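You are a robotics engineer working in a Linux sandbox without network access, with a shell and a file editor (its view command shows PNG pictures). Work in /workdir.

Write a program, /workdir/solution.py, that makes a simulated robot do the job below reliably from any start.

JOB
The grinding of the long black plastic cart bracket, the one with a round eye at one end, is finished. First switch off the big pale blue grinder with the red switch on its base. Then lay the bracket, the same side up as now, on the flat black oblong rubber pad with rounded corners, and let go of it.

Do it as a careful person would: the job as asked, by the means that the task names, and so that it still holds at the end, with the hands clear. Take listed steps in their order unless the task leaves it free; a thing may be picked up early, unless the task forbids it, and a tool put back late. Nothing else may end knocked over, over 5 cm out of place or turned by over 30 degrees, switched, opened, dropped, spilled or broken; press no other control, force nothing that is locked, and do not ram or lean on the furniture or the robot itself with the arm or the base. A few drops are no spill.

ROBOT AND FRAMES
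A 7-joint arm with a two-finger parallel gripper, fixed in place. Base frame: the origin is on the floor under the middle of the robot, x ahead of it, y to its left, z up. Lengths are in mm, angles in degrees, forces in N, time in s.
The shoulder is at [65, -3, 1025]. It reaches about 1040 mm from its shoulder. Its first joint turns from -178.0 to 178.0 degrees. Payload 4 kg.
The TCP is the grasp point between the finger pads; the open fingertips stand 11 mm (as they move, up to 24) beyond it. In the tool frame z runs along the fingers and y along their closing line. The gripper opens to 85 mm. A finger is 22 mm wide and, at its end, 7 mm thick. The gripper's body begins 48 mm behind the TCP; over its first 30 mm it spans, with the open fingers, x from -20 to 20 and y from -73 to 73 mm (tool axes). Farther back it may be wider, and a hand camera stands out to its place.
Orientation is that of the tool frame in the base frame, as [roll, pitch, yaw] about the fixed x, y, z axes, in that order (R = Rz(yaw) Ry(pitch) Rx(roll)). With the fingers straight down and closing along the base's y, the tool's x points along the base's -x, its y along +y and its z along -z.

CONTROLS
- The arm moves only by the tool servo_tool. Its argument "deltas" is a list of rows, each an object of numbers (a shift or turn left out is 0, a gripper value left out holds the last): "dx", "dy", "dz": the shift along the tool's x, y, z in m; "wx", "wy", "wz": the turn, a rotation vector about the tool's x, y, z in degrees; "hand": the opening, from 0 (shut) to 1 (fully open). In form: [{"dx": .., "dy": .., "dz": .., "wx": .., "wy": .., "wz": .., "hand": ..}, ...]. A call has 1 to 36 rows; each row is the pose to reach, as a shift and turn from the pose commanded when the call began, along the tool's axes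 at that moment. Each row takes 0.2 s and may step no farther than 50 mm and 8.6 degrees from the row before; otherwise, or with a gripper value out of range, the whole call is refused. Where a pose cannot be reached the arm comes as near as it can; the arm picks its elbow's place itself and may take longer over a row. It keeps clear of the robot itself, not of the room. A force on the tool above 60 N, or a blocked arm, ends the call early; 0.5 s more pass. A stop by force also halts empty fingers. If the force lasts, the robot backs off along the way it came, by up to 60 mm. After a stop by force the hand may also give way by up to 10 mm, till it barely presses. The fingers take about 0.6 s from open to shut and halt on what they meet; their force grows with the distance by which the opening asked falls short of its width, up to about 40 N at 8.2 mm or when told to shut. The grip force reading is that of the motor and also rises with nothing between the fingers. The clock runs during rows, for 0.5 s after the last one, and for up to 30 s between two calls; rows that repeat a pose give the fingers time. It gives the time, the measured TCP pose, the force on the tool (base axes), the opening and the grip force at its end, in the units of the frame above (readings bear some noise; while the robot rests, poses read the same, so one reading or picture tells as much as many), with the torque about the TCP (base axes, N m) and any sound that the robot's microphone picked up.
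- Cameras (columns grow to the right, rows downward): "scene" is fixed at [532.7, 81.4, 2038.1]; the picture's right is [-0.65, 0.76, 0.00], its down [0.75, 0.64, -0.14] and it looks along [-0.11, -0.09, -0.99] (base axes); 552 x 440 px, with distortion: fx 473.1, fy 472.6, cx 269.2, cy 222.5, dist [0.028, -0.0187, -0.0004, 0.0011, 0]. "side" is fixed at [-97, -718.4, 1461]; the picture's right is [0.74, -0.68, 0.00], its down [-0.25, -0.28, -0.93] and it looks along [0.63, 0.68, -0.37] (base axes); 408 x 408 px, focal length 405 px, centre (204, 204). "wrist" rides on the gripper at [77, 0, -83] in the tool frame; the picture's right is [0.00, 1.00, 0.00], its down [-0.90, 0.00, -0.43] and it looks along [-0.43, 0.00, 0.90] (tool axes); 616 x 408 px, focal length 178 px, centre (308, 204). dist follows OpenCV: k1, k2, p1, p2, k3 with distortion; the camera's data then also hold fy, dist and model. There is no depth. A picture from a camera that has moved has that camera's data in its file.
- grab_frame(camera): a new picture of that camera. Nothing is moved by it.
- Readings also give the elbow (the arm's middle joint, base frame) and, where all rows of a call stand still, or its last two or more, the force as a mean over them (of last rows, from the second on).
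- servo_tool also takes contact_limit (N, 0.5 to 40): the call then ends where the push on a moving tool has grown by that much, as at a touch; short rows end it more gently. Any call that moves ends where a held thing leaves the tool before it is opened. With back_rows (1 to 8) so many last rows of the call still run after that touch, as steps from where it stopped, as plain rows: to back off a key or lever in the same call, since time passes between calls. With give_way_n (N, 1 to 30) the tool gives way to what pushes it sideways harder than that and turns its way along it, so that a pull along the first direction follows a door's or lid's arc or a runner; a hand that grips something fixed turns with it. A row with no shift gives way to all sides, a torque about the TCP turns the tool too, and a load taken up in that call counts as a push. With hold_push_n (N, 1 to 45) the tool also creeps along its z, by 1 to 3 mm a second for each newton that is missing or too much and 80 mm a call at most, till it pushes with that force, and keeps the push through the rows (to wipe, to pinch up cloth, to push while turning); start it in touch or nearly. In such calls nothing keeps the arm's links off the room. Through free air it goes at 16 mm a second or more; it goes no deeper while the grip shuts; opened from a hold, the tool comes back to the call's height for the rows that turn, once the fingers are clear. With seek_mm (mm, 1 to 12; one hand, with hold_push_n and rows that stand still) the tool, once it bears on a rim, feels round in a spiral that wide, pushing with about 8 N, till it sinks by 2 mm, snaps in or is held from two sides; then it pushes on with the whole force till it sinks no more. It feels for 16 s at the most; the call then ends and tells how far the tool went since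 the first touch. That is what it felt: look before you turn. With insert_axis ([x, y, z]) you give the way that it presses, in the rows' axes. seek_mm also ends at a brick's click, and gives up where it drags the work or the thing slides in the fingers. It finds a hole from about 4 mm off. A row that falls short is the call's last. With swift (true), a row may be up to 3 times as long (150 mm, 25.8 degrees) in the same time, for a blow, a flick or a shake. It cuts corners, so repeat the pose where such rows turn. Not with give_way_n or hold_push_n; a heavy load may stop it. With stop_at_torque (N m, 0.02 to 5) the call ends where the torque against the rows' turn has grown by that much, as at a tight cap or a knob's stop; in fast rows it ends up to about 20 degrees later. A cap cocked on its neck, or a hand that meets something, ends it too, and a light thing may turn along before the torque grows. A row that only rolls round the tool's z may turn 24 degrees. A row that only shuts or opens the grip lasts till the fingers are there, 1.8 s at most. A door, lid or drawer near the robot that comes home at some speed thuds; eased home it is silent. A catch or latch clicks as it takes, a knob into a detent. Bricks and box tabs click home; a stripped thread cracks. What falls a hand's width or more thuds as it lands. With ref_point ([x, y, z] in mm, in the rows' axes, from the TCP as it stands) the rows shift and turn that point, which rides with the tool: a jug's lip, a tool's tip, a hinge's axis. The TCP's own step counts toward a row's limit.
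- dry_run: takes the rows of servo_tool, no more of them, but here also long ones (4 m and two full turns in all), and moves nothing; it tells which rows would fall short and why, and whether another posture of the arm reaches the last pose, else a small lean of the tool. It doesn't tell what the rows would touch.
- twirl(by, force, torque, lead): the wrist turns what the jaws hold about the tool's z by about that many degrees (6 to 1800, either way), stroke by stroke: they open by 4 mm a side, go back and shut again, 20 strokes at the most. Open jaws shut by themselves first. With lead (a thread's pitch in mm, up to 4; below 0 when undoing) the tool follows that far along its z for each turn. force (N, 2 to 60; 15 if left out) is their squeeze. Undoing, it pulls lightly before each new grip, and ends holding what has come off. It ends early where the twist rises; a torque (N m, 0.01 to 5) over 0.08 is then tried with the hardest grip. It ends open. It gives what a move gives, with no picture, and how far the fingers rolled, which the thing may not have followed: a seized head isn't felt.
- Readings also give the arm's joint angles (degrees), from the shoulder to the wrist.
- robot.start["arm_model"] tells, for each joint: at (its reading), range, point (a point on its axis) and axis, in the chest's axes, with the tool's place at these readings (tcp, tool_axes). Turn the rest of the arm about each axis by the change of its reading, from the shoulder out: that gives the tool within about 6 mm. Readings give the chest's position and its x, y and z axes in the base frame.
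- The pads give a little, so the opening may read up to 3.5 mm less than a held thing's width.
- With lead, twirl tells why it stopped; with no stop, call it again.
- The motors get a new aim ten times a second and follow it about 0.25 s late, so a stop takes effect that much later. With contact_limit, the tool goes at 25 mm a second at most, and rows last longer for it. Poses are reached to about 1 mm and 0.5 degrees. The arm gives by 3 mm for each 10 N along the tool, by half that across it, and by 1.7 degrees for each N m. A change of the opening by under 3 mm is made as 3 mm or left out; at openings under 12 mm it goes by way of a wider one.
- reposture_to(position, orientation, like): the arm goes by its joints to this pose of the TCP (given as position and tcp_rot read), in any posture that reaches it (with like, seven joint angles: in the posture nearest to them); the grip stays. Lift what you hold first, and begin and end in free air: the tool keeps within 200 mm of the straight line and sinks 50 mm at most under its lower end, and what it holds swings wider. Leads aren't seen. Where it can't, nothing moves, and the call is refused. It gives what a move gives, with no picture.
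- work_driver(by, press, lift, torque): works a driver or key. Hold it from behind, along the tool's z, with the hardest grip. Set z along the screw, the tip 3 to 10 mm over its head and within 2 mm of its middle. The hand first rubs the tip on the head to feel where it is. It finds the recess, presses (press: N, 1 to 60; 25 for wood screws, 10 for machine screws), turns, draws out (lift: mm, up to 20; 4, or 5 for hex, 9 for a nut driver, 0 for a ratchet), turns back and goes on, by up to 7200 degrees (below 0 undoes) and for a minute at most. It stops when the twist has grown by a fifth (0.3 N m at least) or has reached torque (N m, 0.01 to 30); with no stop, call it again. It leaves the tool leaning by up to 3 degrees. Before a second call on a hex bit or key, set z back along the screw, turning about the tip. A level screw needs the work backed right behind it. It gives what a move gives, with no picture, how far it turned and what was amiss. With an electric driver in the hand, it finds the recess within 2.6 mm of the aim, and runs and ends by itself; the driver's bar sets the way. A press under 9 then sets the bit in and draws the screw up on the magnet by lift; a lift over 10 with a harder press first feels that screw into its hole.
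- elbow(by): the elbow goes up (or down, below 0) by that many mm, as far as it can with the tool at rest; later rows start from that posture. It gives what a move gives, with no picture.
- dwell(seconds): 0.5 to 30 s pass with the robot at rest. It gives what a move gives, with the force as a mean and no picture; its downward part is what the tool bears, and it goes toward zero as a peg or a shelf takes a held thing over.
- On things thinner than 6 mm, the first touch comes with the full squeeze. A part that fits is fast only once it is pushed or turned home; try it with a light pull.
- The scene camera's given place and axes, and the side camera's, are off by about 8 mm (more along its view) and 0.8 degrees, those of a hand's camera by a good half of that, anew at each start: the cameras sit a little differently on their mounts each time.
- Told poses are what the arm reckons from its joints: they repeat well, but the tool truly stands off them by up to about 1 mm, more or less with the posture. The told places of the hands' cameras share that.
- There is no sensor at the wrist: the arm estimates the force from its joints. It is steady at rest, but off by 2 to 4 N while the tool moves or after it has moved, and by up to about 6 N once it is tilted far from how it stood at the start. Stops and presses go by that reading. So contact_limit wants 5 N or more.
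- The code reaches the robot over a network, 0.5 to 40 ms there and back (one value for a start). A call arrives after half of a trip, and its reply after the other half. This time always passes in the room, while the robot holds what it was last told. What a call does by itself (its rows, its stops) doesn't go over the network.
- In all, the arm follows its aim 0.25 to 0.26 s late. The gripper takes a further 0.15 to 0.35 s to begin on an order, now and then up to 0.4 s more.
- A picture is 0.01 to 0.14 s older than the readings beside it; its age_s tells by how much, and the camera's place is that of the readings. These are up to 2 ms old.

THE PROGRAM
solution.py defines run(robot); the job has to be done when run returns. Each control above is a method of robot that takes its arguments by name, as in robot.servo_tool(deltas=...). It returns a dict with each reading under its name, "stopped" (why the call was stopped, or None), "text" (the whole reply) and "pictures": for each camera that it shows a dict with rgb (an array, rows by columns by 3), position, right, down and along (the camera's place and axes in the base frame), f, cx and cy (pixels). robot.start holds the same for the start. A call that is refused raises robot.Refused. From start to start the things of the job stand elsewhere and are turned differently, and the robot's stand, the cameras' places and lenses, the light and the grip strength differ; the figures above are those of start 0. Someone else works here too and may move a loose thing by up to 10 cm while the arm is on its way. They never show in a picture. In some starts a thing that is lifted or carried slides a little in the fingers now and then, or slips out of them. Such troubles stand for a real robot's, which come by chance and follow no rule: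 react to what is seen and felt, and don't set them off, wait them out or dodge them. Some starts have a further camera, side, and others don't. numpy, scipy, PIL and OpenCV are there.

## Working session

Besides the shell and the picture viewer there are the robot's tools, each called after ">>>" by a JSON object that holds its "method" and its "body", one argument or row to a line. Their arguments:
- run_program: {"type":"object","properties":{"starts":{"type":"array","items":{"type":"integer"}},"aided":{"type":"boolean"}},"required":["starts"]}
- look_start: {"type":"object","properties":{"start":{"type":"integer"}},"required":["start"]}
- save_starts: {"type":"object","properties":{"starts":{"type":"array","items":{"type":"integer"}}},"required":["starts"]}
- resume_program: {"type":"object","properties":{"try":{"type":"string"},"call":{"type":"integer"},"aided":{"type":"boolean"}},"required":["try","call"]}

Start 0 reads:
t: 0.0
position: [231.5, 296.2, 1228.2]
tcp_rot: [180.0, 0.0, -180.0]
wrist_force: [0.0, 0.0, 0.0]
moment: [0.0, 0.0, 0.0]
gripper_width: 85.0
grip_force: 0.1
joint angles: [60.5, 5.7, 0.9, 66.8, -0.1, 107.4, 120.4]
elbow: [85.0, 34.0, 1442.8]
chest position: [-0.3, 0.1, 1024.7]
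chest axes: [[1.0, 0.0, 0.0], [0.0, 1.0, 0.0], [0.0, 0.0, 1.0]]
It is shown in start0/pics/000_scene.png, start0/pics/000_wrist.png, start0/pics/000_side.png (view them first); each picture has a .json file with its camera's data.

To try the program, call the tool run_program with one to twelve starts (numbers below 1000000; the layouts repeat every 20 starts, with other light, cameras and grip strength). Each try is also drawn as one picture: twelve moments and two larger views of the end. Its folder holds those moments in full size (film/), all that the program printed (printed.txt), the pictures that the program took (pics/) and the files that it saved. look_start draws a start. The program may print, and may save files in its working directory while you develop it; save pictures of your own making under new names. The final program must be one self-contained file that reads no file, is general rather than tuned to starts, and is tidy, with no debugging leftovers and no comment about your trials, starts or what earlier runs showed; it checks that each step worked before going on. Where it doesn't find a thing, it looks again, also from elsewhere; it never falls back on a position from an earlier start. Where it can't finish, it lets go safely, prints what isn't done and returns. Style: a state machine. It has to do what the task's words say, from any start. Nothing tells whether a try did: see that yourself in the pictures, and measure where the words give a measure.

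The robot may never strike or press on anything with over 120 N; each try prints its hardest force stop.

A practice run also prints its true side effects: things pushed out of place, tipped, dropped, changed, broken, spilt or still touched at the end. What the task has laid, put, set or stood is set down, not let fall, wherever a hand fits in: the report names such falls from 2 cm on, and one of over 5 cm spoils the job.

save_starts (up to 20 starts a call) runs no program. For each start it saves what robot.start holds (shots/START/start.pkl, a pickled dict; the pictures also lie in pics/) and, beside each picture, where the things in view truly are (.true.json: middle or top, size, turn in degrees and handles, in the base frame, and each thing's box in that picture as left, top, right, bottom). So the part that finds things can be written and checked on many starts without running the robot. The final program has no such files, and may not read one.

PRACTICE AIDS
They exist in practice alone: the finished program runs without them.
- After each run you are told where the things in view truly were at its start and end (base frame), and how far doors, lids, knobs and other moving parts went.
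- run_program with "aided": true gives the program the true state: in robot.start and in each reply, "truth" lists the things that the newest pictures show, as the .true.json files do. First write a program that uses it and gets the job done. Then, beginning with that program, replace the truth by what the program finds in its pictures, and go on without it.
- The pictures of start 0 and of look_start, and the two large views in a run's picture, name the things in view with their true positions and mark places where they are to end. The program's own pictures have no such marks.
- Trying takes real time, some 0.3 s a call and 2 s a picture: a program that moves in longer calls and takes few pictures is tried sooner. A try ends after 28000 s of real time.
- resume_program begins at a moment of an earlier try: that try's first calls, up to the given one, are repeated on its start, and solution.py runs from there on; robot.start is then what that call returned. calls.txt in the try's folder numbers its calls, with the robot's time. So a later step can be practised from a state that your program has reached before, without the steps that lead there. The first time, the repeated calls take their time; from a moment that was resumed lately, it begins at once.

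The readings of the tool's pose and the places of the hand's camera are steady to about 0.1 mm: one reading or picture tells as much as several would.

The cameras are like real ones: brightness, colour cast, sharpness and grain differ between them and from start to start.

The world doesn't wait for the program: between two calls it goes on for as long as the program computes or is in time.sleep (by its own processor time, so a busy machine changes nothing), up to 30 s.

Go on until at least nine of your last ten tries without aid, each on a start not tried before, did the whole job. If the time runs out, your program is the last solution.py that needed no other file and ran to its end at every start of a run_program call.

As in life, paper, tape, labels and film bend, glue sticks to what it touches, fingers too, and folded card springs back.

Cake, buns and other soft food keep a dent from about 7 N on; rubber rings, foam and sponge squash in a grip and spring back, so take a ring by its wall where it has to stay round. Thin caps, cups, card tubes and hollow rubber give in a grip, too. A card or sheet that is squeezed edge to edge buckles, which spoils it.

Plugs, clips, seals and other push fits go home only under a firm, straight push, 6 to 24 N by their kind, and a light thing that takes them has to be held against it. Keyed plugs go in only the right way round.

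```bash
cd /workdir; ls -laR . | head -50; for f in start0/pics/*.json; do echo $f; cat $f; echo; done; nproc; python3 -c "import cv2, scipy, numpy; print(cv2.__version__, scipy.__version__, numpy.__version__)"; pip list 2>/dev/null
```

```text
.:
total 16
drwxr-xr-x  4 agent agent 4096 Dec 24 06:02 .
drwxr-xr-x 22 root  root  4096 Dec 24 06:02 ..
drwxr-xr-x  2 agent agent 4096 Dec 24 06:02 pics
drwxr-xr-x  3 agent agent 4096 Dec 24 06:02 start0

./pics:
total 8
drwxr-xr-x 2 agent agent 4096 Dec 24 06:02 .
drwxr-xr-x 4 agent agent 4096 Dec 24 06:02 ..

./start0:
total 12
drwxr-xr-x 3 agent agent 4096 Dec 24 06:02 .
drwxr-xr-x 4 agent agent 4096 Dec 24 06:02 ..
drwxr-xr-x 2 agent agent 4096 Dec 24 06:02 pics

./start0/pics:
total 988
drwxr-xr-x 2 agent agent   4096 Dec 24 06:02 .
drwxr-xr-x 3 agent agent   4096 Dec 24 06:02 ..
-rw-r--r-- 1 agent agent    273 Jan  1  1970 000_scene.json
-rw-r--r-- 1 agent agent 340407 Jan  1  1970 000_scene.png
-rw-r--r-- 1 agent agent    195 Jan  1  1970 000_side.json
-rw-r--r-- 1 agent agent 273726 Jan  1  1970 000_side.png
-rw-r--r-- 1 agent agent    191 Jan  1  1970 000_wrist.json
-rw-r--r-- 1 agent agent 370229 Jan  1  1970 000_wrist.png
start0/pics/000_scene.json
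{"position": [532.7, 81.4, 2038.1], "right": [-0.6492, 0.7606, 0.0], "down": [0.7528, 0.6426, -0.1428], "along": [-0.1086, -0.0927, -0.9898], "f": 473.1, "cx": 269.2, "cy": 222.5, "fy": 472.6, "dist": [0.028, -0.0187, -0.0004, 0.0011, 0], "model": "radial", "age_s": 0.029}
start0/pics/000_side.json
{"position": [-97.0, -718.4, 1461.0], "right": [0.7351, -0.678, 0.0], "down": [-0.254, -0.2755, -0.9271], "along": [0.6286, 0.6815, -0.3747], "f": 404.9, "cx": 204.0, "cy": 204.0, "age_s": 0.033}
start0/pics/000_wrist.json
{"position": [154.1, 297.8, 1312.2], "right": [-0.0004, 1.0, 0.0011], "down": [0.9033, -0.0, 0.4292], "along": [0.4292, 0.0012, -0.9033], "f": 177.5, "cx": 308.0, "cy": 204.0, "age_s": 0.015}
2
4.12.0 1.16.1 2.3.5
```

View /workdir/start0/pics/000_scene.png

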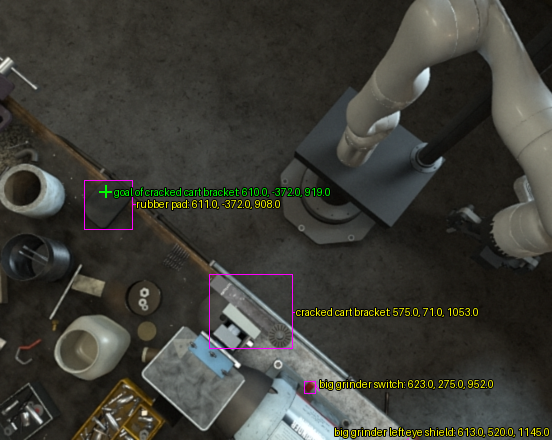

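View /workdir/start0/pics/000_wrist.png

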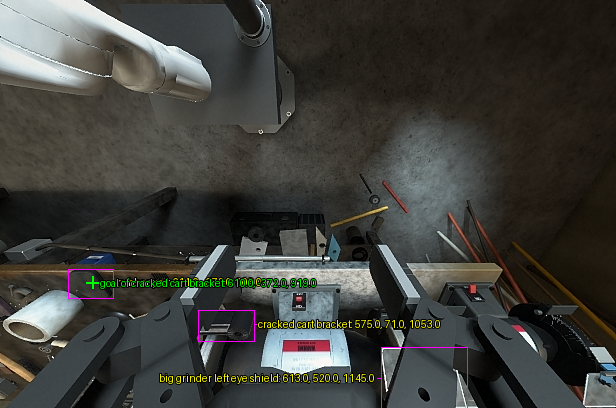

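View /workdir/start0/pics/000_side.png

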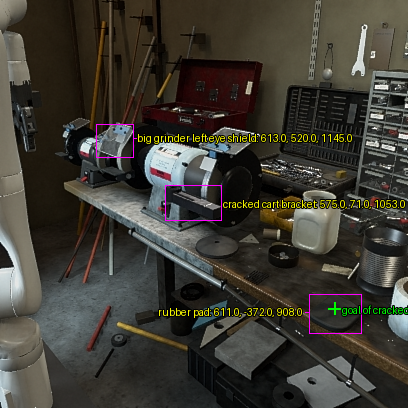

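>>> {"method": "save_starts", "body": {
  "starts": [0,1,2,3,4,5,6,7,8,9,10,11,12,13,14,15,16,17,18,19]
}}

```text
shots/0: start.pkl, pics/000_scene.true.json, pics/000_wrist.true.json, pics/000_side.true.json
shots/1: start.pkl, pics/000_scene.true.json, pics/000_wrist.true.json, pics/000_side.true.json
shots/2: start.pkl, pics/000_scene.true.json, pics/000_wrist.true.json, pics/000_side.true.json
shots/3: start.pkl, pics/000_scene.true.json, pics/000_wrist.true.json, pics/000_side.true.json
shots/4: start.pkl, pics/000_scene.true.json, pics/000_wrist.true.json, pics/000_side.true.json
shots/5: start.pkl, pics/000_scene.true.json, pics/000_wrist.true.json, pics/000_side.true.json
shots/6: start.pkl, pics/000_scene.true.json, pics/000_wrist.true.json, pics/000_side.true.json
shots/7: start.pkl, pics/000_scene.true.json, pics/000_wrist.true.json, pics/000_side.true.json
shots/8: start.pkl, pics/000_scene.true.json, pics/000_wrist.true.json, pics/000_side.true.json
shots/9: start.pkl, pics/000_scene.true.json, pics/000_wrist.true.json, pics/000_side.true.json
shots/10: start.pkl, pics/000_scene.true.json, pics/000_wrist.true.json, pics/000_side.true.json
shots/11: start.pkl, pics/000_scene.true.json, pics/000_wrist.true.json, pics/000_side.true.json
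shots/12: start.pkl, pics/000_scene.true.json, pics/000_wrist.true.json, pics/000_side.true.json
shots/13: start.pkl, pics/000_scene.true.json, pics/000_wrist.true.json, pics/000_side.true.json
shots/14: start.pkl, pics/000_scene.true.json, pics/000_wrist.true.json, pics/000_side.true.json
shots/15: start.pkl, pics/000_scene.true.json, pics/000_wrist.true.json, pics/000_side.true.json
shots/16: start.pkl, pics/000_scene.true.json, pics/000_wrist.true.json, pics/000_side.true.json
shots/17: start.pkl, pics/000_scene.true.json, pics/000_wrist.true.json, pics/000_side.true.json
shots/18: start.pkl, pics/000_scene.true.json, pics/000_wrist.true.json, pics/000_side.true.json
shots/19: start.pkl, pics/000_scene.true.json, pics/000_wrist.true.json, pics/000_side.true.json
```

```bash
cd /workdir; ls -R shots/0 shots/1; for f in shots/0/pics/*.true.json; do echo $f; cat $f; echo; done; python3 -c "
import pickle
d=pickle.load(open('shots/0/start.pkl','rb'))
for k,v in d.items():
    if k=='pictures':
        for c,p in v.items(): print(c,{a:(b if a!='rgb' else b.shape) for a,b in p.items()})
    else: print(k,':',v)
"
```

```text
shots/0:
pics
start.pkl

shots/0/pics:
000_scene.json
000_scene.png
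000_scene.true.json
000_side.json
000_side.png
000_side.true.json
000_wrist.json
000_wrist.png
000_wrist.true.json

shots/1:
pics
start.pkl

shots/1/pics:
000_scene.json
000_scene.png
000_scene.true.json
000_side.json
000_side.png
000_side.true.json
000_wrist.json
000_wrist.png
000_wrist.true.json
shots/0/pics/000_scene.true.json
{"time_s": 0.0, "things": [{"name": "big grinder switch", "centre": [623.0, 275.0, 952.0], "handles": [[617.0, 275.0, 955.0]], "moves": "turns", "axis": [0.0, 1.0, 0.0], "pivot": [634.0, 275.0, 947.0], "now": 25.0, "shut_open": [-25.0, 25.0], "box": [304, 381, 315, 393]}, {"name": "cracked cart bracket", "centre": [575.0, 71.0, 1053.0], "size": [202.0, 48.0, 38.0], "yaw": -90.0, "tilt": 0, "foot_top_z": [1034.0, 1072.0], "box": [209, 274, 292, 348]}, {"name": "rubber pad", "centre": [611.0, -372.0, 908.0], "size": [87.0, 117.0, 16.0], "yaw": -86.0, "tilt": 0, "foot_top_z": [900.0, 916.0], "box": [84, 180, 132, 229]}, {"name": "big grinder left eye shield", "centre": [613.0, 520.0, 1145.0], "handles": [[577.0, 520.0, 1106.0]], "moves": "turns", "axis": [0.0, 1.0, 0.0], "pivot": [655.0, 520.0, 1184.0], "now": -48.0, "shut_open": [-48.0, 160.0], "box": [402, 443, 415, 450]}]}
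shots/0/pics/000_side.true.json
{"time_s": 0.0, "things": [{"name": "big grinder switch", "centre": [623.0, 275.0, 952.0], "handles": [[617.0, 275.0, 955.0]], "moves": "turns", "axis": [0.0, 1.0, 0.0], "pivot": [634.0, 275.0, 947.0], "now": 25.0, "shut_open": [-25.0, 25.0]}, {"name": "cracked cart bracket", "centre": [575.0, 71.0, 1053.0], "size": [202.0, 48.0, 38.0], "yaw": -90.0, "tilt": 0, "foot_top_z": [1034.0, 1072.0], "box": [165, 185, 221, 220]}, {"name": "rubber pad", "centre": [611.0, -372.0, 908.0], "size": [87.0, 117.0, 16.0], "yaw": -86.0, "tilt": 0, "foot_top_z": [900.0, 916.0], "box": [309, 294, 361, 333]}, {"name": "big grinder left eye shield", "centre": [613.0, 520.0, 1145.0], "handles": [[577.0, 520.0, 1106.0]], "moves": "turns", "axis": [0.0, 1.0, 0.0], "pivot": [655.0, 520.0, 1184.0], "now": -48.0, "shut_open": [-48.0, 160.0], "box": [96, 124, 133, 157]}]}
shots/0/pics/000_wrist.true.json
{"time_s": 0.0, "things": [{"name": "big grinder switch", "centre": [623.0, 275.0, 952.0], "handles": [[617.0, 275.0, 955.0]], "moves": "turns", "axis": [0.0, 1.0, 0.0], "pivot": [634.0, 275.0, 947.0], "now": 25.0, "shut_open": [-25.0, 25.0]}, {"name": "cracked cart bracket", "centre": [575.0, 71.0, 1053.0], "size": [202.0, 48.0, 38.0], "yaw": -90.0, "tilt": 0, "foot_top_z": [1034.0, 1072.0], "box": [198, 310, 254, 341]}, {"name": "rubber pad", "centre": [611.0, -372.0, 908.0], "size": [87.0, 117.0, 16.0], "yaw": -86.0, "tilt": 0, "foot_top_z": [900.0, 916.0], "box": [68, 269, 113, 298]}, {"name": "big grinder left eye shield", "centre": [613.0, 520.0, 1145.0], "handles": [[577.0, 520.0, 1106.0]], "moves": "turns", "axis": [0.0, 1.0, 0.0], "pivot": [655.0, 520.0, 1184.0], "now": -48.0, "shut_open": [-48.0, 160.0], "box": [381, 347, 467, 408]}]}
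stopped : None
text : t: 0.0
position: [231.5, 296.2, 1228.2]
tcp_rot: [180.0, 0.0, -180.0]
wrist_force: [0.0, 0.0, 0.0]
moment: [0.0, 0.0, 0.0]
gripper_width: 85.0
grip_force: 0.1
joint angles: [60.5, 5.7, 0.9, 66.8, -0.1, 107.4, 120.4]
elbow: [85.0, 34.0, 1442.8]
chest position: [-0.3, 0.1, 1024.7]
chest axes: [[1.0, 0.0, 0.0], [0.0, 1.0, 0.0], [0.0, 0.0, 1.0]]
t : 0.0
position : [231.5, 296.2, 1228.2]
tcp_rot : [180.0, 0.0, -180.0]
wrist_force : [0.0, 0.0, 0.0]
moment : [0.0, 0.0, 0.0]
gripper_width : 85.0
grip_force : 0.1
joint angles : [60.5, 5.7, 0.9, 66.8, -0.1, 107.4, 120.4]
elbow : [85.0, 34.0, 1442.8]
chest position : [-0.3, 0.1, 1024.7]
chest axes : [[1.0, 0.0, 0.0], [0.0, 1.0, 0.0], [0.0, 0.0, 1.0]]
scene {'position': array([ 532.7,   81.4, 2038.1]), 'right': array([-0.6492,  0.7606,  0.    ]), 'down': array([ 0.7528,  0.6426, -0.1428]), 'along': array([-0.1086, -0.0927, -0.9898]), 'f': 473.1, 'cx': 269.2, 'cy': 222.5, 'fy': 472.6, 'dist': array([ 0.028 , -0.0187, -0.0004,  0.0011,  0.    ]), 'model': 'radial', 'age_s': 0.029, 'rgb': (440, 552, 3)}
wrist {'position': array([ 154.1,  297.8, 1312.2]), 'right': array([-4.0e-04,  1.0e+00,  1.1e-03]), 'down': array([ 0.9033, -0.    ,  0.4292]), 'along': array([ 0.4292,  0.0012, -0.9033]), 'f': 177.5, 'cx': 308.0, 'cy': 204.0, 'age_s': 0.015, 'rgb': (408, 616, 3)}
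side {'position': array([ -97. , -718.4, 1461. ]), 'right': array([ 0.7351, -0.678 ,  0.    ]), 'down': array([-0.254 , -0.2755, -0.9271]), 'along': array([ 0.6286,  0.6815, -0.3747]), 'f': 404.9, 'cx': 204.0, 'cy': 204.0, 'age_s': 0.033, 'rgb': (408, 408, 3)}
arm_model : {'at': [60.48, 5.75, 0.88, 66.8, -0.08, 107.41, 120.39], 'range': [[-175.0, 175.0], [-126.0, 126.0], [-175.0, 175.0], [2.0, 145.0], [-175.0, 175.0], [-117.0, 117.0], [-175.0, 175.0]], 'point': [[60.0, 0.0, -128.4], [64.7, -2.7, 0.0], [80.6, 12.5, 209.3], [85.5, 34.1, 418.6], [180.5, 208.9, 481.2], [231.5, 296.1, 512.9], [231.4, 296.3, 345.5]], 'axis': [[0.0, 0.0, 1.0], [-0.8701, 0.4928, 0.0], [-0.0494, -0.0872, -0.995], [-0.8625, 0.5061, -0.0015], [-0.4824, -0.823, -0.3], [-0.8627, 0.5057, -0.0002], [-0.0006, -0.0006, 1.0]], 'slides': [False, False, False, False, False, False, False], 'tcp': [231.5, 296.4, 203.4], 'tool_axes': [[-1.0, -0.0001, -0.0005], [-0.0001, 1.0, 0.0006], [0.0006, 0.0006, -1.0]]}
```

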